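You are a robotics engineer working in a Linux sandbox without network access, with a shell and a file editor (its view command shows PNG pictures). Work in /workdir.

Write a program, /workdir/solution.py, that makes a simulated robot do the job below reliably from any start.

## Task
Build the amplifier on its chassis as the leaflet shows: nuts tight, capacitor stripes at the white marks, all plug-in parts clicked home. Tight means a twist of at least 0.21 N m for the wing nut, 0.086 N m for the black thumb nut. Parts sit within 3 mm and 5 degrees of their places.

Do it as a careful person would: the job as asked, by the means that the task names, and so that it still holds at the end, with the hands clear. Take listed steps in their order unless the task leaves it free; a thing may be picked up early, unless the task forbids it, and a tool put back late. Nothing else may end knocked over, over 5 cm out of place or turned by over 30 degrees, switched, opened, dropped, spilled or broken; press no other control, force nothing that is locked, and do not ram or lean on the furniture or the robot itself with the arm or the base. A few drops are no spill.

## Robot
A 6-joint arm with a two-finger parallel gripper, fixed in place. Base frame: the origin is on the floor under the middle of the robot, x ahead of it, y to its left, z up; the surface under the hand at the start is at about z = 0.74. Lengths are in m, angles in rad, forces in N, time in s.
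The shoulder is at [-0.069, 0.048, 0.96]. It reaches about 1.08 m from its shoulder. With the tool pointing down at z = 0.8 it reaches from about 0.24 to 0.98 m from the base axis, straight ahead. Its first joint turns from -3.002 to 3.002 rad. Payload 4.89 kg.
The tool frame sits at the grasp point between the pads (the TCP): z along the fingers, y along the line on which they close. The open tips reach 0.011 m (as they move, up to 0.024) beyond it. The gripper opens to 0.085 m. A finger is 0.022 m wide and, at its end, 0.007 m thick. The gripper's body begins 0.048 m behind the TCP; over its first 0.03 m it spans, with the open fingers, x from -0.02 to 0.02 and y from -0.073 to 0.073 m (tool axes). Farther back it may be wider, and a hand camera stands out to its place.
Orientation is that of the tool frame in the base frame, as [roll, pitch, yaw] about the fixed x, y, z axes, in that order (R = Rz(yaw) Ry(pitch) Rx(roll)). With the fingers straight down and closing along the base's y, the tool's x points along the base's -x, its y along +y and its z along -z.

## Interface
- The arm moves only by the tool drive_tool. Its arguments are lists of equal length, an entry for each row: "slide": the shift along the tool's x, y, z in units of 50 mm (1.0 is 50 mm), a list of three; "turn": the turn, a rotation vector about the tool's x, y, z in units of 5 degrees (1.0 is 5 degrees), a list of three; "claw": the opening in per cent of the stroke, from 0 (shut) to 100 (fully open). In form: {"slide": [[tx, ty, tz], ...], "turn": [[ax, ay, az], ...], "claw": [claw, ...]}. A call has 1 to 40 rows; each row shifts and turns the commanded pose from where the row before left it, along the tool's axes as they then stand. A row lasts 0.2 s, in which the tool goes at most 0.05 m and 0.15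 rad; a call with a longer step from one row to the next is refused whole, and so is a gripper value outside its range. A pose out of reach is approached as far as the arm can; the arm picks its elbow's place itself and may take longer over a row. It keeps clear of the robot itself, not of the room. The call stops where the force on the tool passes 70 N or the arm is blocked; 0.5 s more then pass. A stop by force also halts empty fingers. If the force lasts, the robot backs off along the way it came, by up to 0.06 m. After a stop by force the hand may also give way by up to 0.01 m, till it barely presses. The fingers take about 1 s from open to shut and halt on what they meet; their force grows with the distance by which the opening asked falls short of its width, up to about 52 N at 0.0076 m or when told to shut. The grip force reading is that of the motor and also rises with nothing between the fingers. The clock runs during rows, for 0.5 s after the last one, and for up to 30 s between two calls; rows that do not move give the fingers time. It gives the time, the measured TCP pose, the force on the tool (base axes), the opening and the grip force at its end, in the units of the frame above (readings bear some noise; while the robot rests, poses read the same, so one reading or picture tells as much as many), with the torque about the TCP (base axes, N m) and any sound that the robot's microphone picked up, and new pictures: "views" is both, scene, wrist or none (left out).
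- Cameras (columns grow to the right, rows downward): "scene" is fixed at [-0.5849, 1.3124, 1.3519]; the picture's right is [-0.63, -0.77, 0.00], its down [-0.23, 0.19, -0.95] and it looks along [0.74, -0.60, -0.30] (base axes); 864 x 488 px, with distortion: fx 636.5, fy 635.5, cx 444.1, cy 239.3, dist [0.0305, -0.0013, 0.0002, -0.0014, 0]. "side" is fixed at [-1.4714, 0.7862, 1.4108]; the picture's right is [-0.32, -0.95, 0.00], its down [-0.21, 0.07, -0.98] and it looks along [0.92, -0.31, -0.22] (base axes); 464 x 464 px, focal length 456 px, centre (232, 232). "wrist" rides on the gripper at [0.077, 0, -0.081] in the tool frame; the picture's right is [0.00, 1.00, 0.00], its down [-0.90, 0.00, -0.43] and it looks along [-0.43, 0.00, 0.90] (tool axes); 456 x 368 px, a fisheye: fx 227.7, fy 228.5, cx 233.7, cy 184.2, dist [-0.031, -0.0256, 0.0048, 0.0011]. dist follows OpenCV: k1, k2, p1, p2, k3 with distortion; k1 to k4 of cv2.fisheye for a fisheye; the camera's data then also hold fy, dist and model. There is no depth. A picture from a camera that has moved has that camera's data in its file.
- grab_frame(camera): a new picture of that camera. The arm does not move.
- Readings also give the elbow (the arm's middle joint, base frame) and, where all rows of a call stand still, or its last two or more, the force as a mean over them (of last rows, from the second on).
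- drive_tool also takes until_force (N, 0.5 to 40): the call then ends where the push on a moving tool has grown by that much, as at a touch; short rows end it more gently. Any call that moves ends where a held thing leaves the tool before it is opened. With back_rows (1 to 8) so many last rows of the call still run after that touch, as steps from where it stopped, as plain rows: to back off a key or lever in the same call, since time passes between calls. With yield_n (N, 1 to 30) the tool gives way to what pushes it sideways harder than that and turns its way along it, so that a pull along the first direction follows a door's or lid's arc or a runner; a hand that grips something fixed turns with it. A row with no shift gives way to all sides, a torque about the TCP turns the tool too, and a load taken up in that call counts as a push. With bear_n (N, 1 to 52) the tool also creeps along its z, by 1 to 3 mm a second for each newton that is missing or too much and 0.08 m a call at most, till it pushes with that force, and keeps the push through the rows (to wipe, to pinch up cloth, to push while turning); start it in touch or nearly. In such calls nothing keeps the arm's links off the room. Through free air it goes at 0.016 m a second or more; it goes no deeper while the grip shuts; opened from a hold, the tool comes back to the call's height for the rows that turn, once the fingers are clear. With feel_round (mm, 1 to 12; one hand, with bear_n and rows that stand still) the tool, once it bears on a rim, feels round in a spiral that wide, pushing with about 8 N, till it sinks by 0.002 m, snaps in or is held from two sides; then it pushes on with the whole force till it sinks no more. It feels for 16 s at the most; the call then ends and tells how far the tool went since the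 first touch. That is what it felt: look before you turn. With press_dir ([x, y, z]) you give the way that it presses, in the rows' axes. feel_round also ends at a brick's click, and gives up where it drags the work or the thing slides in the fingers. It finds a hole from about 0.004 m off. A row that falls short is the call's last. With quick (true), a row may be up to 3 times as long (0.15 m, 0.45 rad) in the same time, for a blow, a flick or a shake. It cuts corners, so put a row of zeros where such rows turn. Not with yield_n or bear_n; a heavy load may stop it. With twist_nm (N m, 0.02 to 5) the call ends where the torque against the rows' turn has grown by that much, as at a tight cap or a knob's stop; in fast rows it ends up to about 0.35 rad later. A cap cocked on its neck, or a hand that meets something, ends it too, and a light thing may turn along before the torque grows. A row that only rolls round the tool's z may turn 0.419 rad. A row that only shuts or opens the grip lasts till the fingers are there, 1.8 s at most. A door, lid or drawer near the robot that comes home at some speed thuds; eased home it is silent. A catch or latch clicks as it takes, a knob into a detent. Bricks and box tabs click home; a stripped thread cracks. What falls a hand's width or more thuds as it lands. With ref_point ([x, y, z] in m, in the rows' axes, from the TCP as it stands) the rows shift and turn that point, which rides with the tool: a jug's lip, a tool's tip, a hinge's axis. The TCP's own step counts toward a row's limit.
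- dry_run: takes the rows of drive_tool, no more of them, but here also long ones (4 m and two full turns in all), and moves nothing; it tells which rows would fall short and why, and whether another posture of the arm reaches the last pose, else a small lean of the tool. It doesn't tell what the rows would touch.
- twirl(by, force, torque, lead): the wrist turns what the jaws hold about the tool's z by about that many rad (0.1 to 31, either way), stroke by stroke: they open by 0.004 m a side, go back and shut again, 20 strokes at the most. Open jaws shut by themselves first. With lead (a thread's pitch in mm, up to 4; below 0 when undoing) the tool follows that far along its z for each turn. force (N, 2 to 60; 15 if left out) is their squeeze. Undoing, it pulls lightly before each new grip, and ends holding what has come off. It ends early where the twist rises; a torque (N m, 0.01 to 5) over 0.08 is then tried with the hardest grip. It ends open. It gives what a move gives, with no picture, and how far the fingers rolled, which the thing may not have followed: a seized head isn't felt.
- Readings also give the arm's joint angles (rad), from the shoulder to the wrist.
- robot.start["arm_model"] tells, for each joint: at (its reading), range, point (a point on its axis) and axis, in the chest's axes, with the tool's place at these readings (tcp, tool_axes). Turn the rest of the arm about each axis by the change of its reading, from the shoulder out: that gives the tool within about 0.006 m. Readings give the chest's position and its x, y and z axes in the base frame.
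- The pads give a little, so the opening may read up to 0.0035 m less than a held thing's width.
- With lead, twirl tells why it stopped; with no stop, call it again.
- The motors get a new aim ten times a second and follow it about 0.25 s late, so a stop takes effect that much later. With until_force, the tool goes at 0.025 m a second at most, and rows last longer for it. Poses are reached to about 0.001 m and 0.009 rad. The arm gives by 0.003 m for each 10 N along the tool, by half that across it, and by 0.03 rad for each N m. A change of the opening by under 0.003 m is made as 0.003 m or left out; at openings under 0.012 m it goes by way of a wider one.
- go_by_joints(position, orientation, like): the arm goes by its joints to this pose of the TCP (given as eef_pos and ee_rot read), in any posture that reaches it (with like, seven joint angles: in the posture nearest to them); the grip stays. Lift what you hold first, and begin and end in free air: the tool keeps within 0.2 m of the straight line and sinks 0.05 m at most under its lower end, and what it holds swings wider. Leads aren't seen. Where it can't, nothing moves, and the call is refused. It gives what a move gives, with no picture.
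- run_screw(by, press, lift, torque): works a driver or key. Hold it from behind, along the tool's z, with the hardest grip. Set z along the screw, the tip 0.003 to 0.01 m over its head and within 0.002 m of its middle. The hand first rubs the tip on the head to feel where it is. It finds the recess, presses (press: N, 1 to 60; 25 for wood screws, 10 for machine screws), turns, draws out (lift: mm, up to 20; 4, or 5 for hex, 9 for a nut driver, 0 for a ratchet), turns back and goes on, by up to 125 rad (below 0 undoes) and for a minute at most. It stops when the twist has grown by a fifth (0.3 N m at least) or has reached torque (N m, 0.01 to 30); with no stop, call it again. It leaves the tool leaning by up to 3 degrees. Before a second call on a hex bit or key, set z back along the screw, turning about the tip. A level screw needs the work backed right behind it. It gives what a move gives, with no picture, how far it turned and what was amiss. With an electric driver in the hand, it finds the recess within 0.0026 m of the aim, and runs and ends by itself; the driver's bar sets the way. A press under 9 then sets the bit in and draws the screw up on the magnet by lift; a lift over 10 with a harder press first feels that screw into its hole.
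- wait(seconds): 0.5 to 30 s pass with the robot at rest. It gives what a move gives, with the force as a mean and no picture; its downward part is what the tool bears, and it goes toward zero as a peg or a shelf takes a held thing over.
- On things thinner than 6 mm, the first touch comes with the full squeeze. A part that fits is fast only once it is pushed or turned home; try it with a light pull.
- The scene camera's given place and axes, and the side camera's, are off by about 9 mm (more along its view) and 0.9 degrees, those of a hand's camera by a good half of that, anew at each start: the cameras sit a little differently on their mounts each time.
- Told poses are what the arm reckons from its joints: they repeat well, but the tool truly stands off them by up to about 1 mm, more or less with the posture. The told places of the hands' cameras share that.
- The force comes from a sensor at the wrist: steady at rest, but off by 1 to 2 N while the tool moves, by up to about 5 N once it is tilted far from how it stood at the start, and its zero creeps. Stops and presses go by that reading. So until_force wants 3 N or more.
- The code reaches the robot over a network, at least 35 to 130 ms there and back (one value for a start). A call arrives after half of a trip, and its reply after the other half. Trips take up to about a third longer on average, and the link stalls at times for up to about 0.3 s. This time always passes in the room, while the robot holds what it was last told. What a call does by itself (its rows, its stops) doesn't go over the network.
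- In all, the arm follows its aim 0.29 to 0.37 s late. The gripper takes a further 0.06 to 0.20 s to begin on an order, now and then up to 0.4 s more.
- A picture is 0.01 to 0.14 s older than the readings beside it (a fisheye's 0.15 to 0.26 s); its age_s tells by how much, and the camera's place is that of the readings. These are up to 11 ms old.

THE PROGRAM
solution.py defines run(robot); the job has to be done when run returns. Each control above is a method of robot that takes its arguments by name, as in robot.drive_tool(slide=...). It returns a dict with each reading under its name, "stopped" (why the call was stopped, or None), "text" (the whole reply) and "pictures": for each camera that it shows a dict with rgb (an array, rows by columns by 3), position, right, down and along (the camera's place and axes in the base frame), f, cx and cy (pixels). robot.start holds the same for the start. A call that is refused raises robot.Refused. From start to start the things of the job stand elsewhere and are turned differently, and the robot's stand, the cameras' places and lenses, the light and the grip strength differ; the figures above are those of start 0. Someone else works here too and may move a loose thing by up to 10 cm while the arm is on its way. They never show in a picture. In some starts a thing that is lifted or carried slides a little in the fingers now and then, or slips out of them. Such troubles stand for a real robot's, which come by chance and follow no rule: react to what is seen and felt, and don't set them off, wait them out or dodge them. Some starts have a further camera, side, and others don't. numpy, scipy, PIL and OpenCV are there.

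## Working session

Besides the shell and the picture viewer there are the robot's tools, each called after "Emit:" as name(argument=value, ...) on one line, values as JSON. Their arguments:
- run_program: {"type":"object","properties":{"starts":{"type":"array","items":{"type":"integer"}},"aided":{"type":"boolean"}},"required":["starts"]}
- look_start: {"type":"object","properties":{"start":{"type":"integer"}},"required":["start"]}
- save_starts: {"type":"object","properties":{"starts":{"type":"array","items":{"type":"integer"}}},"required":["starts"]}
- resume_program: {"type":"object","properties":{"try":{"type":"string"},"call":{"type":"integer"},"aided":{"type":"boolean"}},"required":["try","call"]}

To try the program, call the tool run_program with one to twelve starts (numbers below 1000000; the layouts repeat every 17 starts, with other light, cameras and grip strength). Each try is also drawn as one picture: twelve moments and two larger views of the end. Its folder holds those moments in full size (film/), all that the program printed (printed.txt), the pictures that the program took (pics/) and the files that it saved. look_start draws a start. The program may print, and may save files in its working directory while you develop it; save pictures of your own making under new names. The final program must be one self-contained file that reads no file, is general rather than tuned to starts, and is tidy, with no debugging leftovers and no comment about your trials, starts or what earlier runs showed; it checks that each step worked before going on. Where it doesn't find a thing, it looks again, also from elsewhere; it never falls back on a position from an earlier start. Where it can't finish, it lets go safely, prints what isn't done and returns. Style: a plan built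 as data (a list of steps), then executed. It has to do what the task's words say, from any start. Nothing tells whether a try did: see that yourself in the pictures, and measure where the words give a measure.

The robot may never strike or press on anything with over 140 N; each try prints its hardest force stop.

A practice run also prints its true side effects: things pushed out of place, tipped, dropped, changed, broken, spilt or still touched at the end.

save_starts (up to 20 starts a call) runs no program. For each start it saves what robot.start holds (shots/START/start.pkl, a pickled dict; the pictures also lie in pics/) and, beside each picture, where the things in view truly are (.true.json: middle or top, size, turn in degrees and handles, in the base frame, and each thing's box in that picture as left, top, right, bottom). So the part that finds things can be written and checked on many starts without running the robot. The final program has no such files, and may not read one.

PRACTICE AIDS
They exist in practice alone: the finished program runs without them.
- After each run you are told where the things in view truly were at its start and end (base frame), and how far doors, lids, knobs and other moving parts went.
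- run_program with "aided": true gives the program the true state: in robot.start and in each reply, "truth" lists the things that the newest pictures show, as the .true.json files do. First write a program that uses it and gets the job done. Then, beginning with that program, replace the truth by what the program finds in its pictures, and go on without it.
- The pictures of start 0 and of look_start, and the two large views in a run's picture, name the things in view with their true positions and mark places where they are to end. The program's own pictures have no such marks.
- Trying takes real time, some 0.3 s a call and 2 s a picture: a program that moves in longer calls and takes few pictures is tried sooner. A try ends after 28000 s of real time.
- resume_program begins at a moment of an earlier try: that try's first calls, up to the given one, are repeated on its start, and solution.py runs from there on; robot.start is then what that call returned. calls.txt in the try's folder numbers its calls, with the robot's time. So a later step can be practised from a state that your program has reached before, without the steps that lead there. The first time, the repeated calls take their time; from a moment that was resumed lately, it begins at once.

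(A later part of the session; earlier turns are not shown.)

```bash
cd /workdir; cat src/p20_fit.py src/p30_models.py
```

```text
# ---------------------------------------------------------------- pictures

class Lens:
    """What all pictures of the hand camera share: its told place on the tool, and its error."""

    def __init__(self):
        self.told_in_tool, self.readings = CAMERA_IN_TOOL, 0
        self.error = np.eye(4)

    def note(self, tool, told):
        """Averages the told place over the readings, which are noisy."""
        self.readings += 1
        offset = as_six(inverse(tool @ self.told_in_tool) @ told)
        self.told_in_tool = self.told_in_tool @ nudge(offset / self.readings)


class View:
    """A picture of the hand camera. earlier is a view from the same place to compare it with."""

    def __init__(self, picture, lens, gap):
        self.lens, self.gap = lens, gap
        self.raw = np.asarray(picture['rgb'])
        self.focal = np.array([picture['f'], picture.get('fy', picture['f'])])
        self.centre = np.array([picture['cx'], picture['cy']])
        self.bend = np.r_[np.asarray(picture['dist'])[3::-1], 1.0]
        axes = np.array([picture[name] for name in ('right', 'down', 'along')], float).T
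        self.told = shift(*picture['position'])
        self.told[:3, :3] = Rotation.from_matrix(axes).as_matrix()
        self.tint = self.bench_colour() / COLOURS[BENCH]
        self.images, self.paints, self.earlier = {}, None, None

    def bench_colour(self):
        """How the lit wood of the bench comes out in this picture."""
        colours = cv2.blur(self.raw, (3, 3))[:260:3, ::3].reshape(-1, 3) + 1.0
        red, green, blue = colours.T
        wood = colours[(red > 60) & (np.abs(green / red - 0.85) < 0.13)
                       & (np.abs(blue / green - 0.76) < 0.16)]
        if len(wood) < 100:
            return COLOURS[BENCH]
        return np.median(wood[wood[:, 0] > 0.9 * np.median(wood[:, 0])], axis=0)

    @property
    def pose(self):
        return self.told @ self.lens.error

    @property
    def tool(self):
        return self.told @ inverse(self.lens.told_in_tool)

    @property
    def eye(self):
        return place_of(self.pose)

    def image(self, scale=1):
        """The picture in neutral light, smoothed for reading it at every scale-th pixel."""
        if scale not in self.images:
            sigma = math.hypot(0.45, 0.8 * math.sqrt(scale ** 2 - 1))
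            self.images[scale] = cv2.GaussianBlur(np.float32(self.raw / self.tint), (0, 0), sigma)
        return self.images[scale]

    def project(self, local):
        radius = np.hypot(local[..., 0], local[..., 1])
        angle = np.arctan2(radius, local[..., 2])
        bent = angle * np.polyval(self.bend, np.minimum(angle, 1.4) ** 2) / np.maximum(radius, 1e-9)
        return self.centre + self.focal * local[..., :2] * bent[..., None]

    def pixels(self, points):
        return self.project(carry(inverse(self.pose), points))

    def rays(self, pixels):
        flat = (pixels - self.centre) / self.focal
        bent = angle = np.maximum(np.linalg.norm(flat, axis=-1, keepdims=True), 1e-9)
        for _ in range(6):
            angle = bent / np.polyval(self.bend, np.minimum(angle, 1.4) ** 2)
        return np.concatenate([flat / bent * np.sin(angle), np.cos(angle)], -1) @ self.pose[:3, :3].T

    def on_level(self, pixels, height):
        ways = self.rays(np.asarray(pixels, float))
        return self.eye + ways * (height - self.eye[2]) / np.minimum(ways[..., 2:], -1e-3)

    def shows(self, pixels, margin=5):
        """Which pixels lie in the lens's circle and clear of the gripper's body."""
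        rows, columns = self.raw.shape[:2]
        u, v = pixels[..., 0], pixels[..., 1]
        aside = np.abs(u - self.centre[0])
        return ((np.minimum(u, v) > margin) & (u < columns - margin) & (v < rows - 45 - margin)
                & (lengths(pixels - self.centre) < 0.96 * self.focal[0] - margin)
                & ((v < 268 - margin) | (aside < 1050 * self.gap - 5)))

    def sample(self, pixels, scale=1):
        grid = pixels.astype(np.float32)
        return cv2.remap(self.image(scale), grid[..., 0], grid[..., 1], cv2.INTER_CUBIC,
                         borderMode=cv2.BORDER_REPLICATE)


# ---------------------------------------------------------------- fitting models to pictures

TAPS = np.arange(-3.0, 3.1)
FINE_TAPS = np.arange(-4.75, 4.8, 0.5)
APART = np.abs(FINE_TAPS[:, None] - FINE_TAPS)
BLUR = np.exp(-0.5 * ((TAPS[:, None] - FINE_TAPS) / 0.8) ** 2)
BLUR /= BLUR.sum(1, keepdims=True)
GRAIN = np.eye(3 * len(TAPS)) * 3.0 ** 2
MIDDLING = np.tile(0.7 * COLOURS[BENCH], len(TAPS))
ANYTHING = GRAIN + np.kron(BLUR @ np.exp(-APART / 25) @ BLUR.T, 55 ** 2 + np.eye(3) * 22 ** 2)


def appearance(scene, eye, ways):
    """The colour, paint and face that a scene shows along each of some rays."""
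    _, paint, face, normal = trace(scene, eye, ways.reshape(-1, 3))
    colour = COLOURS[paint] * (0.68 + 0.32 * np.maximum(normal[:, 2:], 0))
    return colour.reshape(ways.shape), paint.reshape(ways.shape[:-1]), face.reshape(ways.shape[:-1])


def log_density(error, covariance):
    misfit = ((error @ np.linalg.inv(covariance)) * error).sum(-1)
    return (-0.5 * (8 + error.shape[-1]) * np.log1p(misfit / 8)
            - 0.5 * np.linalg.slogdet(covariance)[1][..., None])


def profile_odds(seen, colour, paint, face):
    """The log-likelihood of the colours seen across edges, given how a scene appears there."""
    alike = (face[:, :, None] == face[:, None, :]) * np.exp(-0.5 * (APART / 12) ** 2)
    cover = GRAIN + np.kron(BLUR @ alike @ BLUR.T, np.eye(3) * 7 ** 2)
    for change in (0.3 * colour, np.repeat(GLOSS[paint][..., None], 3, -1)):
        effect = np.einsum('tf,nfc->ntcf', BLUR, change).reshape(len(colour), len(GRAIN), -1)
        cover += effect @ alike @ effect.transpose(0, 2, 1)
    return log_density(seen - (BLUR @ colour).reshape(len(colour), 1, -1), cover)


class Edges:
    """How well a view bears out a model's edges, for each shift across each of them.

    The colours across an edge are taken as a Gaussian process around the model's colours, which
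    lets every face vary in shade and gloss. The evidence is its odds against an arbitrary picture
    and, if strict, also against the scene without the model.
    """

    def __init__(self, view, solids, pose, around=(), scale=1, reach=3, spacing=3.5, strict=False):
        self.view = view
        eye = view.eye
        step = spacing * scale * length(place_of(pose) - eye) / view.focal[0]
        found = [s.edges(carry(inverse(pose), eye), step) for s in solids if s.sharp]
        points, ways = np.vstack([f[0] for f in found]), np.vstack([f[1] for f in found])
        world = carry(pose, points)
        pixels = view.pixels(world)
        along = view.pixels(carry(pose, points + ways * MM)) - pixels
        across = unit(along) @ [[0, 1], [-1, 0]]
        scene = [(solids, pose), (finger_solids(view.gap), view.tool), *around]
        far = lengths(world - eye)
        keep = np.flatnonzero(view.shows(pixels) & (lengths(along) * far > 0.07))
        keep = keep[trace(scene, eye, unit(world[keep] - eye))[0] > far[keep] - 0.3 * MM]
        taps = view.rays(pixels[keep, None] + across[keep, None] * FINE_TAPS[:, None] * scale)
        looks = [appearance(some, eye, taps) for some in (scene, scene[1:])[:1 + strict]]
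        _, paint, face = looks[0]
        half = len(FINE_TAPS) // 2
        good = (face[:, half - 1] != face[:, half]) & ~(paint[:, 3:-3] == HAND).any(1)
        keep = keep[good]
        self.points, self.pixels, self.across = points[keep], pixels[keep], across[keep]
        self.shifts = np.arange(-reach, reach + 0.1, 0.5) * scale
        self.scale = scale
        self.evidence = np.zeros((0, len(self.shifts)))
        if len(keep):
            seen = self.profiles(reach)
            own, *rivals = (profile_odds(seen, *(part[good] for part in look)) for look in looks)
            self.evidence = own - np.max([log_density(seen - MIDDLING, ANYTHING), *rivals], 0)

    def profiles(self, reach):
        """The picture's colours across each edge point, for each shift."""
        offsets = np.arange(TAPS[0] - reach, TAPS[-1] + reach + 0.1, 0.5) * self.scale
        line = self.view.sample(self.pixels[:, None] + self.across[:, None] * offsets[:, None], self.scale)
        windows = np.arange(len(self.shifts))[:, None] + 2 * np.arange(len(TAPS))
        return line[:, windows].reshape(len(line), len(self.shifts), -1)

    def support(self, shifts):
        """The bounded evidence of every edge point at these shifts (points along the last axis)."""
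        index = np.rint((shifts - self.shifts[0]) / (0.5 * self.scale)).astype(int)
        index = np.clip(index, 0, len(self.shifts) - 1)
        return np.tanh(self.evidence / 8)[np.arange(len(self.evidence)), index]

    def score(self):
        return float(self.support(np.zeros(len(self.evidence))).sum() / (len(self.evidence) + 3))

    def best_slide(self):
        """The shift of the whole model in the picture that fits best, and its score."""
        steps = self.shifts[::2]
        slides = np.array([s for s in itertools.product(steps, steps) if length(s) <= steps[-1]])
        scores = self.support(slides @ self.across.T).sum(1) / (len(self.evidence) + 3)
        return slides[scores.argmax()], float(scores.max())

    def matches(self, predicted, slack):
        """The likeliest shift of each edge point near the predicted one, and its weight."""
        rows = np.arange(len(self.evidence))
        pull = 0.5 * ((self.shifts - predicted[:, None]) / (slack * self.scale)) ** 2
        best = np.clip((self.evidence - pull).argmax(1), 1, len(self.shifts) - 2)
        before, peak, after = (self.evidence[rows, best + k] for k in (-1, 0, 1))
        bend = np.maximum(2 * peak - before - after, 1e-6)
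        within = np.clip((after - before) / (2 * bend), -1, 1)
        weight = bend / (bend + 1.5) / (1 + np.exp(-np.clip(peak / 2, -20, 20)))
        return self.shifts[best] + within * 0.5 * self.scale, weight * (np.abs(within) < 1)

    def predicted(self, camera_from_model):
        moved = self.view.project(carry(camera_from_model, self.points)) - self.pixels
        return (moved * self.across).sum(1)


def settle(edge_sets, poses_for, leeway, values=None):
    """The values for which poses_for(values), one pose of the model in each view's camera frame,
    fits the edges best. leeway is how far each value is expected to lie from zero."""
    leeway = np.asarray(leeway, float)
    values = np.zeros(len(leeway)) if values is None else values

    def predict(trial):
        return [e.predicted(pose) for e, pose in zip(edge_sets, poses_for(trial))]

    scale = np.concatenate([np.full(len(e.points), e.scale) for e in edge_sets])
    base = np.concatenate(predict(values))
    slopes = np.array([(np.concatenate(predict(values + 1e-5 * axis)) - base) / 1e-5
                       for axis in np.eye(len(values))]).T / scale[:, None]
    for slack in (2.0, 1.2, 0.8, 0.5, 0.4, 0.4):
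        predicted = predict(values)
        found = [e.matches(p, slack) for e, p in zip(edge_sets, predicted)]
        error = (np.concatenate([f[0] for f in found]) - np.concatenate(predicted)) / scale
        weight = np.concatenate([f[1] for f in found]) / (1 + (error / slack) ** 2) / 0.6 ** 2
        normal = slopes.T @ (slopes * weight[:, None]) + np.diag(leeway ** -2)
        values = values + np.linalg.solve(normal, slopes.T @ (weight * error) - values / leeway ** 2)
    return values


def moved(pose, values, pivot, axes=np.eye(3)):
    """The pose, shifted and turned about a point by six values along some axes."""
    return shift(*axes @ values[:3]) @ turned_about(pose, pivot, axes @ values[3:])


def middle_of(solids):
    corners = np.vstack([solid.corners for solid in solids])
    return (corners.min(0) + corners.max(0)) / 2


ON_LEVEL = (0.01, 0.01, 1e-6, 1e-6, 1e-6, 0.3)
ASKEW = (0.01, 0.01, 0.004, 0.15, 0.15, 0.3)
COARSE_TO_FINE = ((2, 3), (1, 3), (1, 2))
WIDE_TO_FINE = ((3, 4), *COARSE_TO_FINE)


def fit_pose(views, solids, pose, leeway=ON_LEVEL, around=(), stages=COARSE_TO_FINE, axes=np.eye(3),
             strict=False):
    """The pose near the given one that fits the views best, and its score from -1 to 1."""
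    pivot, values = carry(pose, middle_of(solids)), np.zeros(6)

    def poses_for(trial):
        return [inverse(view.pose) @ moved(pose, trial, pivot, axes) for view in views]

    for scale, reach in stages:
        edges = [Edges(view, solids, moved(pose, values, pivot, axes), around, scale, reach,
                       strict=strict) for view in views]
        values = settle(edges, poses_for, leeway, values)
    support = np.concatenate([e.support(e.predicted(p)) for e, p in zip(edges, poses_for(values))])
    return moved(pose, values, pivot, axes), float(support.sum() / (len(support) + 3))


def slid_into_place(view, solids, pose, around=(), scale=2, reach=5):
    """The pose after the level shift that fits the view best, and its score."""
    slide, score = Edges(view, solids, pose, around, scale, reach, spacing=2.5).best_slide()
    middle = carry(pose, middle_of(solids))
    return shift(*view.on_level(view.pixels(middle) + slide, middle[2]) - middle) @ pose, score


def fit_lens(lens, sightings):
    """Finds where the camera truly sits from (views, solids, pose) of things that stand still.

    Returns the things' poses.
    """
    poses = [pose for _, _, pose in sightings]
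    leeway = [0.005] * 3 + [0.02] * 3 + [0.01, 0.01, 0.005, 1e-6, 1e-6, 0.1] * len(poses)
    pairs = [(k, view) for k, (views, _, _) in enumerate(sightings) for view in views]
    for scale, reach in ((2, 4), (1.5, 3), (1, 3), (1, 2)):
        def things(trial):
            return [moved(pose, trial[6 * k + 6:6 * k + 12], place_of(pose))
                    for k, pose in enumerate(poses)]

        def poses_for(trial):
            placed, error = things(trial), lens.error @ nudge(trial[:6])
            return [inverse(view.told @ error) @ placed[k] for k, view in pairs]

        values = settle([Edges(view, sightings[k][1], poses[k], (), scale, reach, spacing=5)
                         for k, view in pairs], poses_for, leeway)
        poses, lens.error = things(values), lens.error @ nudge(values[:6])
    return poses
# ---------------------------------------------------------------- the kit (millimetres)

UPRIGHT, INVERTED = np.eye(4), turn(math.pi * X)
X_UP, X_DOWN = turn(-90 * DEG * Y), turn(90 * DEG * Y)
Y_UP, Y_DOWN = turn(90 * DEG * X), turn(-90 * DEG * X)
SPINS = 24


class Grip:
    """Two opposite faces of a part: the axis through them, their distance and their extent.

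    The pads must cover the least share of that extent. A grip with a cost is a makeshift for a
    part that lies far off or close to another.
    """

    def __init__(self, axis, width, corner, opposite, least=0.25, cost=0.0):
        self.axis, self.width, self.least, self.cost = axis, width * MM, least, cost
        steps = [np.linspace(a, b, 1 if a == b else 7) for a, b in zip(corner, opposite)]
        self.patch = np.array(list(itertools.product(*steps))) * MM


@dataclass(eq=False)
class Kind:
    """A part's frame has its origin under its middle and z along the way it is put on.

    colours: the paints to look out for; stances: the ways it can rest; twins: how many turns about
    z leave it the same; two_ended: so does turning it over; cylinder: it can be gripped from all
    round; rests: how high over the bench it may be laid out; sure: the merit that close views of
    it must reach; squeeze: how far under its width the fingers are told to shut; tilts: the angles
    about x (degrees) from which it rights itself; tumbles: more ways it can rest after a fall.
    """
    name: str
    colours: str
    solids: list
    grips: list = ()
    stances: tuple = (UPRIGHT,)
    twins: int = 1
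    two_ended: bool = False
    cylinder: bool = False
    rests: tuple = (0.0,)
    sure: float = 0.5
    squeeze: float = 0.01
    tilts: tuple = (0,)
    tumbles: tuple = ()

    def __post_init__(self):
        self.corners = np.vstack([solid.corners for solid in self.solids])
        self.middle = (self.corners.min(0) + self.corners.max(0)) / 2
        self.radius = lengths(self.corners - self.middle).max()
        self.skin = np.vstack([solid.edges(np.ones(3), 0.014)[0] for solid in self.solids])

    def middle_at(self, pose):
        return carry(pose, self.middle)

    def lowest(self, pose):
        return carry(pose, self.corners)[:, 2].min()

    def highest(self, pose):
        return carry(pose, self.corners)[:, 2].max()

    def resting(self, orientation, place, level):
        """The pose with this orientation whose middle is over a place and that rests on a level."""
        pose = shift(*-self.middle_at(orientation)) @ orientation
        return shift(place[0], place[1], level - self.lowest(pose)) @ pose

    def turned_over(self, pose):
        return pose @ turned_about(UPRIGHT, self.middle * Z, math.pi * X)

    def same_as(self, pose):
        """All poses in which the part fills the same place."""
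        ends = [pose] + [self.turned_over(pose)] * self.two_ended
        return [end @ turn(k * math.tau / self.twins * Z) for end in ends for k in range(self.twins)]


DARK, PALE = 'black navy', 'steel grey white fins paper chassis'
STUDS = [(x, y) for x in (-96, 96) for y in (-61, 61)]
BOARD_X, BOLT_X = 47, -118
WING_OUTLINE = np.array([(1.2, 5), (8.7, 5), (15.8, 11), (15.6, 16), (6, 16)])
STRIPE = [(5.8, -2.65), (11.7, -4.7), (12.5, 0), (11.7, 4.7), (5.8, 2.65)]
STRIPE_TOP = 40.2
POTS = (-20, 5, 30)

CHASSIS = Kind('chassis', 'chassis', [
    Solid('chassis', (323, 163), (4, 8.2), sharp=False),
    Solid('chassis', (323.8, 3), (4, 38.7), (0, 80.7)),
    Solid('chassis', (323.8, 3), (4, 17.2), (0, -80.7)),
    *[Solid('chassis', (3, 158.4), (4, 17.2), (x, 0)) for x in (-160.4, 160.4)],
    *[Solid('brass', 9.3, (8, 20), (BOARD_X + x, y)) for x, y in STUDS],
    *[Solid('steel', 3.5, (20, 27.5), (BOARD_X + x, y)) for x, y in STUDS],
    Solid('steel', 3.2, (8, 53), (BOLT_X, 0)),
    *[Solid(paint, 9.4, (82.2, 93.8), (27.9, 50 + 24 * k), axis=1)
      for k, paint in enumerate(('red', 'black', 'red', 'black'))]])
PAD = Kind('rubber pad', DARK, [Solid('black', 56, (0, 4), bore=6.3)], [Grip(Y, 56, (0, 0, 0), (0, 0, 4))],
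           twins=SPINS, two_ended=True, cylinder=True, rests=(0.02, 0.0), sure=0.7, squeeze=0.006)
RING = Kind('ring transformer', 'orange red', [
    Solid('orange', 57.5, (0.6, 29.3), bore=10, sharp=False), Solid('black', 23.4, (0, 29.9), bore=7.6)],
    [Grip(Y, 57.5, (0, 0, 8), (0, 0, 22))], twins=SPINS, two_ended=True, cylinder=True)
DISC = Kind('clamp disc', PALE, [Solid('steel', 48, (0, 4), bore=6.2)], [Grip(Y, 48, (0, 0, 0), (0, 0, 4))],
            twins=SPINS, two_ended=True, cylinder=True, rests=(0.02, 0.0), squeeze=0.006)
WING_NUT = Kind('wing nut', PALE, [
    Solid('steel', 12, (0, 9), bore=4), Solid('steel', WING_OUTLINE, (-1.75, 1.75), axis=1),
    Solid('steel', WING_OUTLINE[::-1] * (1, -1), (-1.75, 1.75), axis=1)],
    [Grip(X, 32, (0, -4, 11.5), (0, 4, 15.5), least=0.7),
     Grip(Z, 16, (-8, -4, 8), (8, 4, 8), least=0.85, cost=2),
     Grip(Y, 3.5, (-8, 0, 11), (8, 0, 16), least=0.6, cost=2)],
    (*[Y_UP @ turn(roll * DEG * Z) for roll in (0, -16, 16)], UPRIGHT, INVERTED),
    twins=2, sure=0.36, tilts=(0, -15, 15))
BOARD = Kind('main board', 'green', [
    Solid('green', (210, 140), (0, 2)),
    *[Solid('black', 32, (2, 10), (-15, y), bore=26) for y in (-40, 40)],
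    *[Solid('white', (5, 10), (2, 10), (3, y)) for y in (-40, 40)],
    Solid('fins', (20, 12), (2, 26), (-15, 0)),
    Solid('black', (36, 20), (2, 8), (-66, 28), bore=(30, 14)),
    Solid('black', (38, 38), (2, 5), (-66, -30)),
    *[Solid('steel', size, (5, top), (-66 + end * x, fuse + y)) for end in (-1, 1) for fuse in (-41, -19)
      for size, top, x, y in (((6, 2.9), 12.3, 13, -5.2), ((6, 2.9), 12.3, 13, 5.2),
                              ((6, 6.5), 9, 13, 0), ((2.2, 7.2), 11.9, 17.8, 0))],
    *[Solid('white', (10, 48), (2, 10), (x, 30), bore=(3, 41)) for x in (30, 68)],
    *[Solid('white', (15, 29), (2, 7), (x, -34), bore=(9, 23)) for x in (22, 74)]],
    [Grip(Y, 12, (-25, 0, 10), (-5, 0, 26)), Grip(X, 20, (-15, -6, 10), (-15, 6, 26))])
THUMB_NUT = Kind('thumb nut', DARK, [
    Solid('black', 8.8, (0, 8.4), bore=4.3), Solid('black', 15.2, (8.4, 18.6)),
    Solid('black', 13.2, (18.6, 20), bore=4.3)],
    [Grip(Y, 15.6, (0, 0, 8.5), (0, 0, 20)), Grip(Z, 20, (-3, -3, 10), (3, 3, 10), cost=2)],
    (X_UP, UPRIGHT, INVERTED), twins=SPINS, cylinder=True, sure=0.77)
FUSE = Kind('fuse', PALE, [
    Solid('white', 5.8, (6.7, 25.3)), Solid('steel', 6.2, (0, 6.7)), Solid('steel', 6.2, (25.3, 32))],
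    [Grip(Z, 32, (-2, -2, 16), (2, 2, 16)), Grip(Y, 6, (-2, 0, 14), (2, 0, 18), cost=2)], (X_UP,),
    twins=SPINS, two_ended=True, cylinder=True, rests=(0.01, 0.0), squeeze=0.005)
RELAY = Kind('relay', 'blue', [Solid('black', (28.8, 12.8), (0, 3.5)), Solid('blue', (28.3, 12), (3.5, 26.3))],
             [Grip(X, 29, (0, -6, 8), (0, 6, 27)), Grip(Y, 13, (-10, 0, 8), (10, 0, 27)),
              Grip(Z, 26.6, (-8, -5, 13.3), (8, 5, 13.3), cost=2)],
             (Y_UP, UPRIGHT, X_UP, INVERTED), twins=2)
COVER = Kind('fuse cover', 'yellow gold', [Solid('yellow', (44.8, 44.8), (0, 18.4))],
             [Grip(Y, 45, (-10, 0, 4), (10, 0, 19))], twins=4, tumbles=(X_UP, INVERTED))
CAPACITOR = Kind('capacitor', f'{DARK} {PALE}', [
    Solid('navy', 23.9, (0, 39)), Solid('navy', 25, (4, 4.01), sharp=False),
    Solid('white', STRIPE, (1.5, STRIPE_TOP))],
    [Grip(Y, 24.4, (0, 0, 10), (0, 0, 40)), Grip(Z, 40, (-6, -6, 20), (6, 6, 20), cost=2)],
    (X_UP, UPRIGHT, INVERTED), cylinder=True)
CARD = Kind('amplifier card', f'red gold {PALE}', [
    Solid('gold', (2, 40.3), (0.1, 8.6)), Solid('red', (2, 50.1), (8.6, 43.6)),
    Solid('fins', (3, 38.2), (15.6, 43.5), (2.5, 0)), Solid('black', (2.6, 16), (20, 36), (-2.3, 0)),
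    *[Solid('fins', (6.6, 1.4), (15.6, 43.5), (7.3, 4.6 * k), sharp=abs(k) == 4) for k in range(-4, 5)]],
    [Grip(Y, 38, (4, 0, 20), (10.5, 0, 40)), Grip(Y, 50, (-1, 0, 20), (1, 0, 40), cost=2),
     Grip(Z, 43.6, (-1, -8, 21.8), (1, 8, 21.8), cost=2)], (X_UP, X_DOWN))
CONTROL = Kind('control board', 'blue', [
    Solid('blue', (80, 30), (9, 11)), Solid('yellow', (7, 22), (11, 21), (-35, 0)),
    *[Solid('black', (8, 22), (0, 9), (x, 0)) for x in (-26, 26)],
    *[Solid('steel', (13, 13), (11, 18.4), (x, 0)) for x in POTS],
    *[Solid('steel', 6, (18.4, 31), (x, 0)) for x in POTS]],
    [Grip(Y, 13, (-1, 0, 12.5), (11, 0, 18.4)), Grip(X, 6, (5, 0, 20), (5, 0, 31), cost=2),
     Grip(X, 80, (0, -12, 10), (0, 12, 10), cost=2)],
    tilts=(0, -30, 30), tumbles=tuple(turn(roll * DEG * X) for roll in (-124, -68, 68, 124)))
GREY_KNOB, ORANGE_KNOB = (
    Kind(f'{paint} knob', colours,
         [Solid(paint, 15.6, (0, 10.4), bore=6.4), Solid(paint, 14.4, (10.4, 14.9))],
         [Grip(Y, 16, (0, 0, 2), (0, 0, 12)), Grip(Z, 15, (-4, -4, 7.5), (4, 4, 7.5), cost=2)],
         twins=SPINS, cylinder=True, tilts=(0, 15, 30), tumbles=(X_UP, INVERTED))
    for paint, colours in (('grey', f'navy {PALE}'), ('orange', 'orange red')))

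CARD_RACK = Kind('card rack', 'wood', [
    Solid('wood', (90, 64), (0, 8)),
    *[Solid('wood', (9.6, 48.5), (8, 16), (x, 0), bore=(3, 42)) for x in (-27.5, 17.5)],
    *[Solid('wood', (6, 24), (8, 24), (x, 0)) for x in (-19.7, 25.3)]])
LEAFLET = Kind('leaflet', 'paper', [Solid('paper', [(0, 0), (190, 0), (146, 265)], (-212, 212), axis=0)])
```

```bash
cd /workdir; cat src/p40_arm.py src/p50_find.py
```

```text
# ---------------------------------------------------------------- the arm

STRAIGHT_DOWN = np.diag([-1.0, 1.0, -1.0, 1.0])
AIM_STEP = np.array([0.6 * MM] * 3 + [0.006] * 3)


def pointing_down(point, yaw, lean=0.0):
    """The tool at a point, its camera behind it as seen along yaw, its tips leaning forward."""
    return shift(*point) @ turn(yaw * Z) @ STRAIGHT_DOWN @ turn(-lean * Y)


class Kinematics:
    """The six joints, elbow up, with the lengths of the robot's own arm model."""

    def __init__(self, start):
        model = start['arm_model']
        points, axes = np.array(model['point']), np.array(model['axis'])
        side = axes[1]
        flat = points - np.outer(points @ side, side)
        self.base = points[0] + start['chest position']
        self.upper, self.fore = length(flat[3] - flat[1]), length(flat[4] - flat[3])
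        self.elbow_aside, self.aside = (points[[3, 5]] - points[0]) @ side
        self.wrist = (points[6] - points[5]) @ -axes[5]
        self.hand = (np.array(model['tcp']) - points[5]) @ axes[6]
        self.limits = np.array([r for r in model['range'] if r[0] < r[1]])

    def joints(self, pose, spare=0.03):
        """The joint angles for a pose of the tool, or None where it is out of reach."""
        along = pose[:3, 2]
        centre = place_of(pose) - self.hand * along - self.base
        if length(centre[:2]) < self.aside + 0.1:
            return None
        first = heading(centre) - math.asin(self.aside / length(centre[:2]))
        out = np.array([math.cos(first), math.sin(first), 0])
        side = np.cross(Z, out)
        axis = unit(np.cross(along, side))
        root = centre - self.wrist * axis
        far, high = root @ out, root[2]
        cosine = (far ** 2 + high ** 2 - self.upper ** 2 - self.fore ** 2) / (2 * self.upper * self.fore)
        if abs(cosine) > (0.985 if spare > 0 else 0.9995):
            return None
        third = math.acos(cosine)
        second = math.atan2(far, high) - math.atan2(self.fore * math.sin(third),
                                                    self.upper + self.fore * cosine)
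        angles = np.array([first, second, third, second + third + math.atan2(axis[2], axis @ out),
                           math.acos(np.clip(along @ side, -1, 1)),
                           math.atan2(along @ np.cross(pose[:3, 0], axis), -axis @ pose[:3, 0])])
        inside = (angles > self.limits[:, 0] + spare) & (angles < self.limits[:, 1] - spare)
        return angles if inside.all() else None

    def chain(self, angles):
        """The elbow, the forearm's end, both wrist joints, and the tool's pose."""
        first, second, third, fourth, fifth, sixth = angles
        out = np.array([math.cos(first), math.sin(first), 0])
        side = np.cross(Z, out)
        elbow = (self.base + self.elbow_aside * side
                 + self.upper * (math.sin(second) * out + math.cos(second) * Z))
        end = elbow + self.fore * (math.sin(second + third) * out + math.cos(second + third) * Z)
        root = end + (self.aside - self.elbow_aside) * side
        pitch = fourth - second - third
        axis = math.cos(pitch) * out + math.sin(pitch) * Z
        centre = root + self.wrist * axis
        along = math.cos(fifth) * side + math.sin(fifth) * np.cross(side, axis)
        across = -math.cos(sixth) * axis - math.sin(sixth) * np.cross(along, axis)
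        pose = shift(*(centre + self.hand * along))
        pose[:3, :3] = np.array([across, np.cross(along, across), along]).T
        return np.array([elbow, end, root, centre]), pose

    def raised(self, angles, height):
        """The posture after lifting the tool from the shoulder, if the height is above zero."""
        swing = max(0, height) / length((self.chain(angles)[0][2] - self.base)[:2])
        return angles - swing * np.array([0, 1, 0, 1, 0, 0])

    @staticmethod
    def between(first, last, per_row=1):
        """Postures on the way from one to another, so many for each row that it takes."""
        rows = 1 + int(np.abs((last - first) / [0.045, 0.045, 0.08, 0.12, 0.12, 0.12]).max())
        return np.linspace(first, last, rows * per_row + 1)[1:]


class Arm:
    """Drives the tool through poses in the base frame and keeps the newest readings."""

    def __init__(self, robot):
        self.robot = robot
        self.kinematics = Kinematics(robot.start)
        self.lens = Lens()
        self.heard, self.lost = '', False
        self.note(robot.start)
        self.aim = self.pose
        self.claw = min(100.0, 100 * self.gap / STROKE)

    def note(self, reply):
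        self.reply = reply
        self.pose = shift(*reply['eef_pos'])
        self.pose[:3, :3] = Rotation.from_euler('xyz', reply['ee_rot']).as_matrix()
        self.gap = reply['finger_gap']
        self.force = np.array(reply.get('mean force', reply['ft_force']))
        self.twist = float(np.array(reply['torque']) @ -self.pose[:3, 2])
        self.heard += reply.get('heard') or ''
        self.stopped = reply['stopped']
        self.lost = self.lost or 'left the tool' in (self.stopped or '')

    def call(self, control, **arguments):
        try:
            self.note(control(**arguments))
        except self.robot.Refused as refusal:
            raise Setback(f'the robot refused a move: {refusal}') from refusal

    def follow(self, poses, pace=0.045, rest=0, loaded=False, **options):
        """Goes through the poses by at most pace per row, then rests for some rows.

        Returns whether it got through. The rows count from the commanded pose, which the tool
        follows only to a step; unless it is loaded, the readings correct what is known of it.
        """
        rows, last = [], self.aim
        for pose in poses:
            move = as_six(inverse(last) @ pose)
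            count = 1 + int(max(length(move[:3]) / pace, length(move[3:]) / (3.1 * pace)))
            stations = [last @ nudge(move * k / count) for k in range(count + 1)]
            rows += [as_six(inverse(a) @ b) for a, b in zip(stations, stations[1:])]
            last = pose
        rows = np.array(rows + [np.zeros(6)] * rest)
        for first in range(0, len(rows), 40):
            some = rows[first:first + 40]
            self.call(self.robot.drive_tool, slide=(some[:, :3] / 0.05).tolist(),
                      turn=(some[:, 3:] / (5 * DEG)).tolist(), claw=[self.claw] * len(some),
                      views='none', **options)
            if self.stopped:
                self.aim = self.pose
                return False
        self.aim = self.pose if 'bear_n' in options or 'yield_n' in options else last
        if rest and not loaded:
            self.aim = self.pose @ nudge(np.clip(as_six(inverse(self.pose) @ self.aim),
                                                 -AIM_STEP, AIM_STEP))
        return True

    def go_exactly(self, pose):
        """A short way through the air by the joints, which the rows' steps do not blur."""
        angles = Rotation.from_matrix(pose[:3, :3]).as_euler('xyz')
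        self.call(self.robot.go_by_joints, position=place_of(pose).tolist(), orientation=angles.tolist(),
                  like=list(self.reply['joint angles']))
        self.aim = self.pose if self.stopped else pose

    def grip(self, gap):
        self.claw, self.lost = float(np.clip(100 * gap / STROKE, 0, 100)), False
        self.follow([], rest=1, loaded=True)

    def steady_twist(self):
        twists = []
        for _ in range(5):
            self.follow([], rest=1, loaded=True)
            twists.append(self.twist)
        return float(np.mean(twists))

    def look(self):
        view = View(self.robot.grab_frame(camera='wrist')['pictures']['wrist'], self.lens, self.gap)
        self.lens.note(self.pose, view.told)
        return view
# ---------------------------------------------------------------- telling paints apart

def likelihoods(view, colours):
    """The log-likelihood of every paint (last axis) for a view's colours, over an unknown one's."""
    result = np.empty(colours.shape[:-1] + (len(COLOURS),), np.float32)
    burnt_out = (colours * view.tint > 247) @ [1, 2, 4]
    for pattern in np.unique(burnt_out):
        where = burnt_out == pattern
        some, doubt = colours[where], np.diag([4.5 + 14 * (pattern >> k & 1) for k in range(3)]) ** 2
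        for k, colour in enumerate(0.9 * COLOURS):
            cover = 0.27 ** 2 * np.outer(colour, colour) + GLOSS[k] ** 2 + doubt
            misfit = (((some - colour) @ np.linalg.inv(cover)) * (some - colour)).sum(-1)
            result[where, k] = 13 - 4.5 * np.log1p(misfit / 6) - 0.5 * np.linalg.slogdet(cover)[1]
    return result


def likeliest_paints(view):
    """For every pixel its paint's number; -1 for an unknown one, HAND where nothing shows."""
    if view.paints is None:
        odds = likelihoods(view, view.image())
        view.paints = np.where(odds.max(-1) > -0.5, odds.argmax(-1), -1)
        view.paints[view.paints == HAND] = BLACK
        bench = cv2.morphologyEx(np.uint8(view.paints == BENCH), cv2.MORPH_OPEN, np.ones((3, 3)))
        _, labels, stats, _ = cv2.connectedComponentsWithStats(bench, connectivity=4)
        view.paints[(view.paints == BENCH) & ((stats[labels, cv2.CC_STAT_AREA] < 1500) | (bench == 0))] = -1
        pixels = np.mgrid[:odds.shape[1], :odds.shape[0]].T
        fingers = trace([(finger_solids(view.gap), view.tool)], view.eye,
                        view.rays(pixels[::2, ::2].reshape(-1, 2)))[1] == HAND
        fingers = cv2.resize(np.uint8(fingers.reshape(pixels[::2, ::2].shape[:2])), odds.shape[1::-1])
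        view.paints[~view.shows(pixels) | (cv2.dilate(fingers, np.ones((19, 19))) > 0)] = HAND
    return view.paints


def paints_at(view, points):
    paints = likeliest_paints(view)
    pixels = np.clip(np.rint(view.pixels(points)).astype(int), 0, np.array(paints.shape[::-1]) - 1)
    return paints[pixels[..., 1], pixels[..., 0]]


def paint_numbers(names):
    return [PAINT_NAMES.index(name) for name in names.split()]


# ---------------------------------------------------------------- recognising parts

CELL = 0.002


class Window:
    """The pixels of a view around a point, in which a thing of some radius is sought."""

    def __init__(self, view, point, radius, reach, around=()):
        self.view = view
        per_metre = view.focal[0] / length(point - view.eye)
        self.step = max(0.8, radius * per_metre / (18 if radius < 0.1 else 36))
        self.reach = int(reach * per_metre / self.step + 1)
        half = int(1.1 * radius * per_metre / self.step + 4) + self.reach
        pixels = view.pixels(point) + self.step * np.mgrid[-half:half + 1, -half:half + 1].T
        inner = (slice(self.reach, -self.reach),) * 2
        ways = view.rays(pixels)
        self.ways = ways[inner]
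        hand = (finger_solids(view.gap), view.tool)
        behind = trace([hand, *around], view.eye, ways.reshape(-1, 3))[1].reshape(ways.shape[:2])
        shown = view.shows(pixels, 2) & (cv2.dilate(np.uint8(behind == HAND), np.ones((3, 3))) == 0)
        odds = likelihoods(view, view.sample(pixels, 1 if self.step < 2 else 2))
        self.paints = 1 / (1 + np.exp(np.maximum(odds.max(-1, keepdims=True), 0) - odds - 2))
        self.ground = np.maximum(np.take_along_axis(self.paints, behind[..., None], -1)[..., 0],
                                 self.paints[..., [BENCH, WOOD]].max(-1))
        self.paints[~shown], self.ground[~shown] = 0.4, 0.7
        self.bare = np.float32(behind == BENCH)

    def match(self, kind, pose):
        """How alike the kind looks here, from 0 to 1, and the pose slid to where it does most."""
        depth, paint, _, _ = trace([(kind.solids, pose)], self.view.eye, self.ways.reshape(-1, 3))
        paint = np.where(np.isfinite(depth), paint, -1).reshape(self.ways.shape[:2])
        body = np.uint8(paint >= 0)
        if not body.any():
            return 0.0, pose

        def mean(picture, mask):
            return cv2.matchTemplate(np.ascontiguousarray(picture), np.float32(mask / mask.sum()),
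                                     cv2.TM_CCORR)

        masks = {k: paint == k for k in np.unique(paint) if k >= 0}
        weights = {k: mask.sum() ** 0.6 for k, mask in masks.items()}
        inside = sum(weights[k] * mean(self.paints[..., k], mask) for k, mask in masks.items())
        own = self.paints[..., list(masks)].max(-1)
        outside = mean(np.maximum(self.ground * (1 - 0.6 * own * self.bare), 0.6 * (1 - own)),
                       cv2.dilate(body, np.ones((7, 7))) > body)
        scores = inside / sum(weights.values()) * outside
        cell = np.array(np.unravel_index(scores.argmax(), scores.shape))
        middle = kind.middle_at(pose)
        there = self.view.pixels(middle) + (cell[::-1] - self.reach) * self.step
        return float(scores.max()), shift(*self.view.on_level(there, middle[2]) - middle) @ pose


def orientations(kind, stances, step=15):
    """A kind's orientations on a level, as far as they look different."""
    for stance in stances:
        upright, level = abs(stance[2, 2]) > 0.99, abs(stance[2, 2]) < 0.01
        for yaw in np.arange(0, 360 / (kind.twins if upright else 1 + (level and kind.two_ended)), step):
            yield turn(yaw * DEG * Z) @ stance


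def tumbled(kind):
    """Stances all round, for a part that may lean on something."""
    for tilt, count in zip(range(0, 91 if kind.two_ended else 181, 30), (1, 8, 12, 12, 12, 8, 1)):
        for spin in np.arange(0, 360 / kind.twins, 360 / count):
            yield turn(tilt * DEG * Y) @ turn(spin * DEG * Z)


def recognise(views, kind, point, level, reach, around=(), stances=None):
    """The score and pose of a kind that rests on a level, about where the first view sees a point.

    The first view proposes poses, and all views judge them.
    """
    view = views[0]
    window = Window(view, point, kind.radius, reach, around)
    found = []
    for orientation in orientations(kind, stances or kind.stances):
        height = kind.middle_at(kind.resting(orientation, point, level))[2]
        place = view.on_level(view.pixels(point), height)
        found.append(window.match(kind, kind.resting(orientation, place, level)))
    found.sort(key=lambda match: -match[0])
    others = [Window(other, kind.middle_at(found[0][1]), 1.2 * kind.radius, 2 * MM, around)
              for other in views[1:]]
    return max(((np.mean([score] + [other.match(kind, pose)[0] for other in others]), pose)
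                for score, pose in found[:12]), key=lambda match: match[0])


def borne_out(views, kind, pose, leeway, around):
    """The pose near a guess that fits best, and its merit where false looks are likely."""
    pose, fit = fit_pose(views, kind.solids, pose, leeway, around, WIDE_TO_FINE, strict=True)
    windows = [Window(view, kind.middle_at(pose), kind.radius, MM, around) for view in views]
    return fit + np.mean([window.match(kind, pose)[0] for window in windows]), pose


def by_stripe(views, pose):
    """A capacitor's pose, spun and perhaps turned over to where views show its stripe on its top."""
    angles = np.arange(120) * 3 * DEG
    ways = np.c_[np.cos(angles), np.sin(angles), 0 * angles]
    ring = (np.multiply.outer((7.5, 8.5, 9.5), ways) + STRIPE_TOP * Z) * MM
    options = []
    for end in (pose, CAPACITOR.turned_over(pose)):
        points = carry(end, ring)
        lights = [view.sample(view.pixels(points)).mean((0, 2)) for view in views
                  if unit(view.eye - points[0, 0]) @ end[:3, 2] > 0.25]
        if not lights:
            options.append((0.0, end))
            continue
        light = np.mean([light - np.median(light) for light in lights], 0)
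        sectors = (ways @ ways.T > math.cos(20 * DEG)) @ light / 13
        white = (ways @ ways[sectors.argmax()] > 0.7) * np.clip(2 * light / (sectors.max() + 1) - 0.5, 0, 1)
        options.append((sectors.max() - 25, end @ turn(heading(white @ ways) * Z)))
    return max(options, key=lambda option: option[0])[1]


def best_views(views, point, count):
    """The nearest views that show a point well."""
    ring = point + 0.012 * np.array([X, -X, Y, -Y])
    good = [view for view in views if (paints_at(view, ring) != HAND).all()]
    return sorted(good, key=lambda view: length(view.eye - point))[:count]


def patches(view, kind, level):
    """The middles of a view's patches that have a kind's colours and could be of its size."""
    mask = np.isin(likeliest_paints(view), paint_numbers(kind.colours))
    _, _, stats, centres = cv2.connectedComponentsWithStats(np.uint8(mask))
    for (*_, wide, high, area), centre in zip(stats[1:], centres[1:]):
        point = view.on_level(centre, level + kind.middle[2])
        far = length(point - view.eye)
        across = 2 * kind.radius * view.focal[0] / far
        if (view.eye[2] - level > 0.6 * far and area > max(6, 0.04 * across ** 2)
                and max(wide, high) < 1.4 * across + 4):
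            yield point


def stains(view, kind, level, scene):
    """The points where a view has a kind's colours and the models of a scene have not."""
    cells = cells_under(view, level + kind.middle[2])
    paints = paints_at(view, cells)
    expected = trace(scene, view.eye, unit(cells - view.eye).reshape(-1, 3))[1].reshape(paints.shape)
    return cells[peaks(np.isin(paints, paint_numbers(kind.colours)) & (paints != expected), kind)]


def changes(view, kind, level):
    """The points where a view differs from the earlier one, if it has one."""
    if view.earlier is None:
        return []
    cells = cells_under(view, level + kind.middle[2])
    old, new = (either.sample(either.pixels(cells), 1.5) for either in (view.earlier, view))
    shown = (paints_at(view, cells) != HAND) & (paints_at(view.earlier, cells) != HAND)
    new *= np.median(old[shown] / (new[shown] + 1), 0)
    slack = 5 + 0.06 * old + 0.15 * cv2.morphologyEx(old, cv2.MORPH_GRADIENT, np.ones((3, 3)))
    return cells[peaks(shown & (np.abs(new - old) > slack).any(-1), kind)]


def cells_under(view, height):
    return level_cells(shift(*view.eye[:2], height), (-0.25, -0.25), (0.25, 0.25), CELL)


def peaks(marked, kind):
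    """The cells round which marked ones gather to about a kind's size."""
    share = cv2.GaussianBlur(np.float32(marked), (0, 0), 0.4 * kind.radius / CELL)
    return (share > 0.12) & (share == cv2.dilate(share, np.ones((int(kind.radius / CELL),) * 2)))


def sightings(views, kind, level, wanted, around=(), hints=patches):
    """Scores and poses, best first, of what looks like a kind at the points that are wanted."""
    tried, found = [], []
    for point, view in sorted(((point, view) for view in views for point in hints(view, kind, level)
                               if wanted(point)), key=lambda pair: length(pair[0] - pair[1].eye)):
        if all(length((point - other)[:2]) > 0.7 * kind.radius + 0.004 for other in tried):
            tried.append(point)
            judges = [view] + [other for other in best_views(views, point, 3) if other is not view]
            found.append(recognise(judges[:3], kind, point, level, 0.5 * kind.radius, around))
    return sorted(found, key=lambda match: -match[0])


# ---------------------------------------------------------------- big things, seen from above

def level_cells(frame, low, high, pitch):
    xs, ys = (np.arange(a, b, pitch) for a, b in zip(low, high))
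    return carry(frame, np.stack([*np.meshgrid(xs, ys), np.zeros((len(ys), len(xs)))], -1))


def best_oblong(filled, bare, pitch, half, yaws, open_back=False):
    """The score, cell and yaw of the oblong that is best filled and has a bare rim round it."""
    reach = int((length(half) + 0.03) / pitch)
    offsets = np.mgrid[-reach:reach + 1, -reach:reach + 1].T * pitch
    found = []
    for yaw in yaws:
        local = offsets @ turn(yaw * Z)[:2, :2]
        beyond = (np.abs(local) - half).max(-1)
        rim = (beyond > 0.003) & (beyond < 0.025) & (local[..., 1] < (half[1] if open_back else 1))
        inside, rim = np.float32((beyond < 0) / (beyond < 0).sum()), np.float32(rim / rim.sum())
        score = (cv2.filter2D(np.float32(filled), -1, inside - rim)
                 * np.minimum(1, 2 * cv2.filter2D(np.float32(bare), -1, rim)))
        found.append((score.max(), np.unravel_index(score.argmax(), score.shape), yaw))
    return max(found)


def chassis_guess(view):
    """Where a view shows a blue-grey oblong of the chassis's size with wood round it, or None."""
    cells = level_cells(shift(*view.eye[:2], BENCH_HEIGHT + 0.012), (-0.65, -0.65), (0.65, 0.65), 0.005)
    paints = paints_at(view, cells)
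    score, cell, yaw = best_oblong(np.isin(paints, paint_numbers('chassis grey steel navy blue fins')),
                                   paints == BENCH, 0.005, (0.162, 0.082), np.arange(60) * 3 * DEG)
    return shift(*cells[cell][:2], BENCH_HEIGHT) @ turn(yaw * Z) if score > 0.45 else None


def fit_chassis(view, guess):
    stages = ((4, 5), (3, 4), (2, 3))
    return max((fit_pose([view], CHASSIS.solids, guess @ turn(yaw * Z), (0.03, 0.03) + ON_LEVEL[2:],
                         (), stages) for yaw in (0, math.pi)), key=lambda fit: fit[1])


class Relief:
    """How high unknown things may stand on the bench: all space that no view shows to be empty."""

    LOW, HIGH, PITCH = np.array([-0.85, -0.5]), np.array([0.9, 0.65]), 0.005

    def __init__(self, views, frame):
        self.frame = frame
        self.cells = level_cells(frame, self.LOW, self.HIGH, self.PITCH)
        paints = np.array([paints_at(view, self.cells) for view in views])
        seen, bare = (paints != HAND).sum(0), (paints == BENCH).sum(0)
        self.bare = bare > 0.2 * seen
        wide = cv2.morphologyEx(np.uint8(self.bare), cv2.MORPH_OPEN, np.ones((9, 9)))
        self.bench = cv2.fillConvexPoly(0 * wide, cv2.convexHull(cv2.findNonZero(wide)), 1) > 0
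        covered = np.uint8(self.bench & ~self.bare & (seen > 1))
        standing = cv2.morphologyEx(covered, cv2.MORPH_OPEN, np.ones((3, 3))) > 0
        self.heights = np.zeros(standing.shape, np.float32)
        for height in np.arange(0.01, 0.31, 0.01):
            self.heights[standing] = height
            paints = np.array([paints_at(view, self.cells[standing] + height * Z) for view in views])
            standing[standing] = (paints == BENCH).sum(0) < np.clip((paints != HAND).sum(0) / 3, 1, 2)

    def leaflet(self):
        """The pose of the leaflet that stands behind the frame's origin, or None."""
        behind = np.abs(carry(inverse(self.frame), self.cells)[..., 0]) < 0.45
        score, cell, yaw = best_oblong((self.heights > 0) & behind, self.bare, self.PITCH,
                                       (0.212, 0.07), np.arange(-40, 41, 1.5) * DEG, open_back=True)
        pose = self.frame @ turn(yaw * Z)
        pose[:3, 3] = self.cells[cell]
        return pose @ shift(0, -0.07, 0) if score > 0.65 else None

    def leave_out(self, kind, pose, margin):
        """Forgets what stands where a thing with its own model does, down to what it rests on."""
        corners = np.int32(np.rint(self.index(carry(pose, kind.corners))))
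        mask = cv2.fillConvexPoly(np.zeros(self.heights.shape, np.uint8), cv2.convexHull(corners), 1)
        near = cv2.dilate(mask, np.ones((2 * int(margin / self.PITCH) + 1,) * 2)) > 0
        self.heights[near] = np.minimum(self.heights[near], max(0, kind.lowest(pose) - self.frame[2, 3] - 0.003))

    def index(self, points):
        return (carry(inverse(self.frame), points)[..., :2] - self.LOW) / self.PITCH

    def at(self, picture, points):
        cells = np.clip(np.rint(self.index(points)).astype(int), 0, np.array(picture.shape[::-1]) - 1)
        return picture[cells[..., 1], cells[..., 0]]
```

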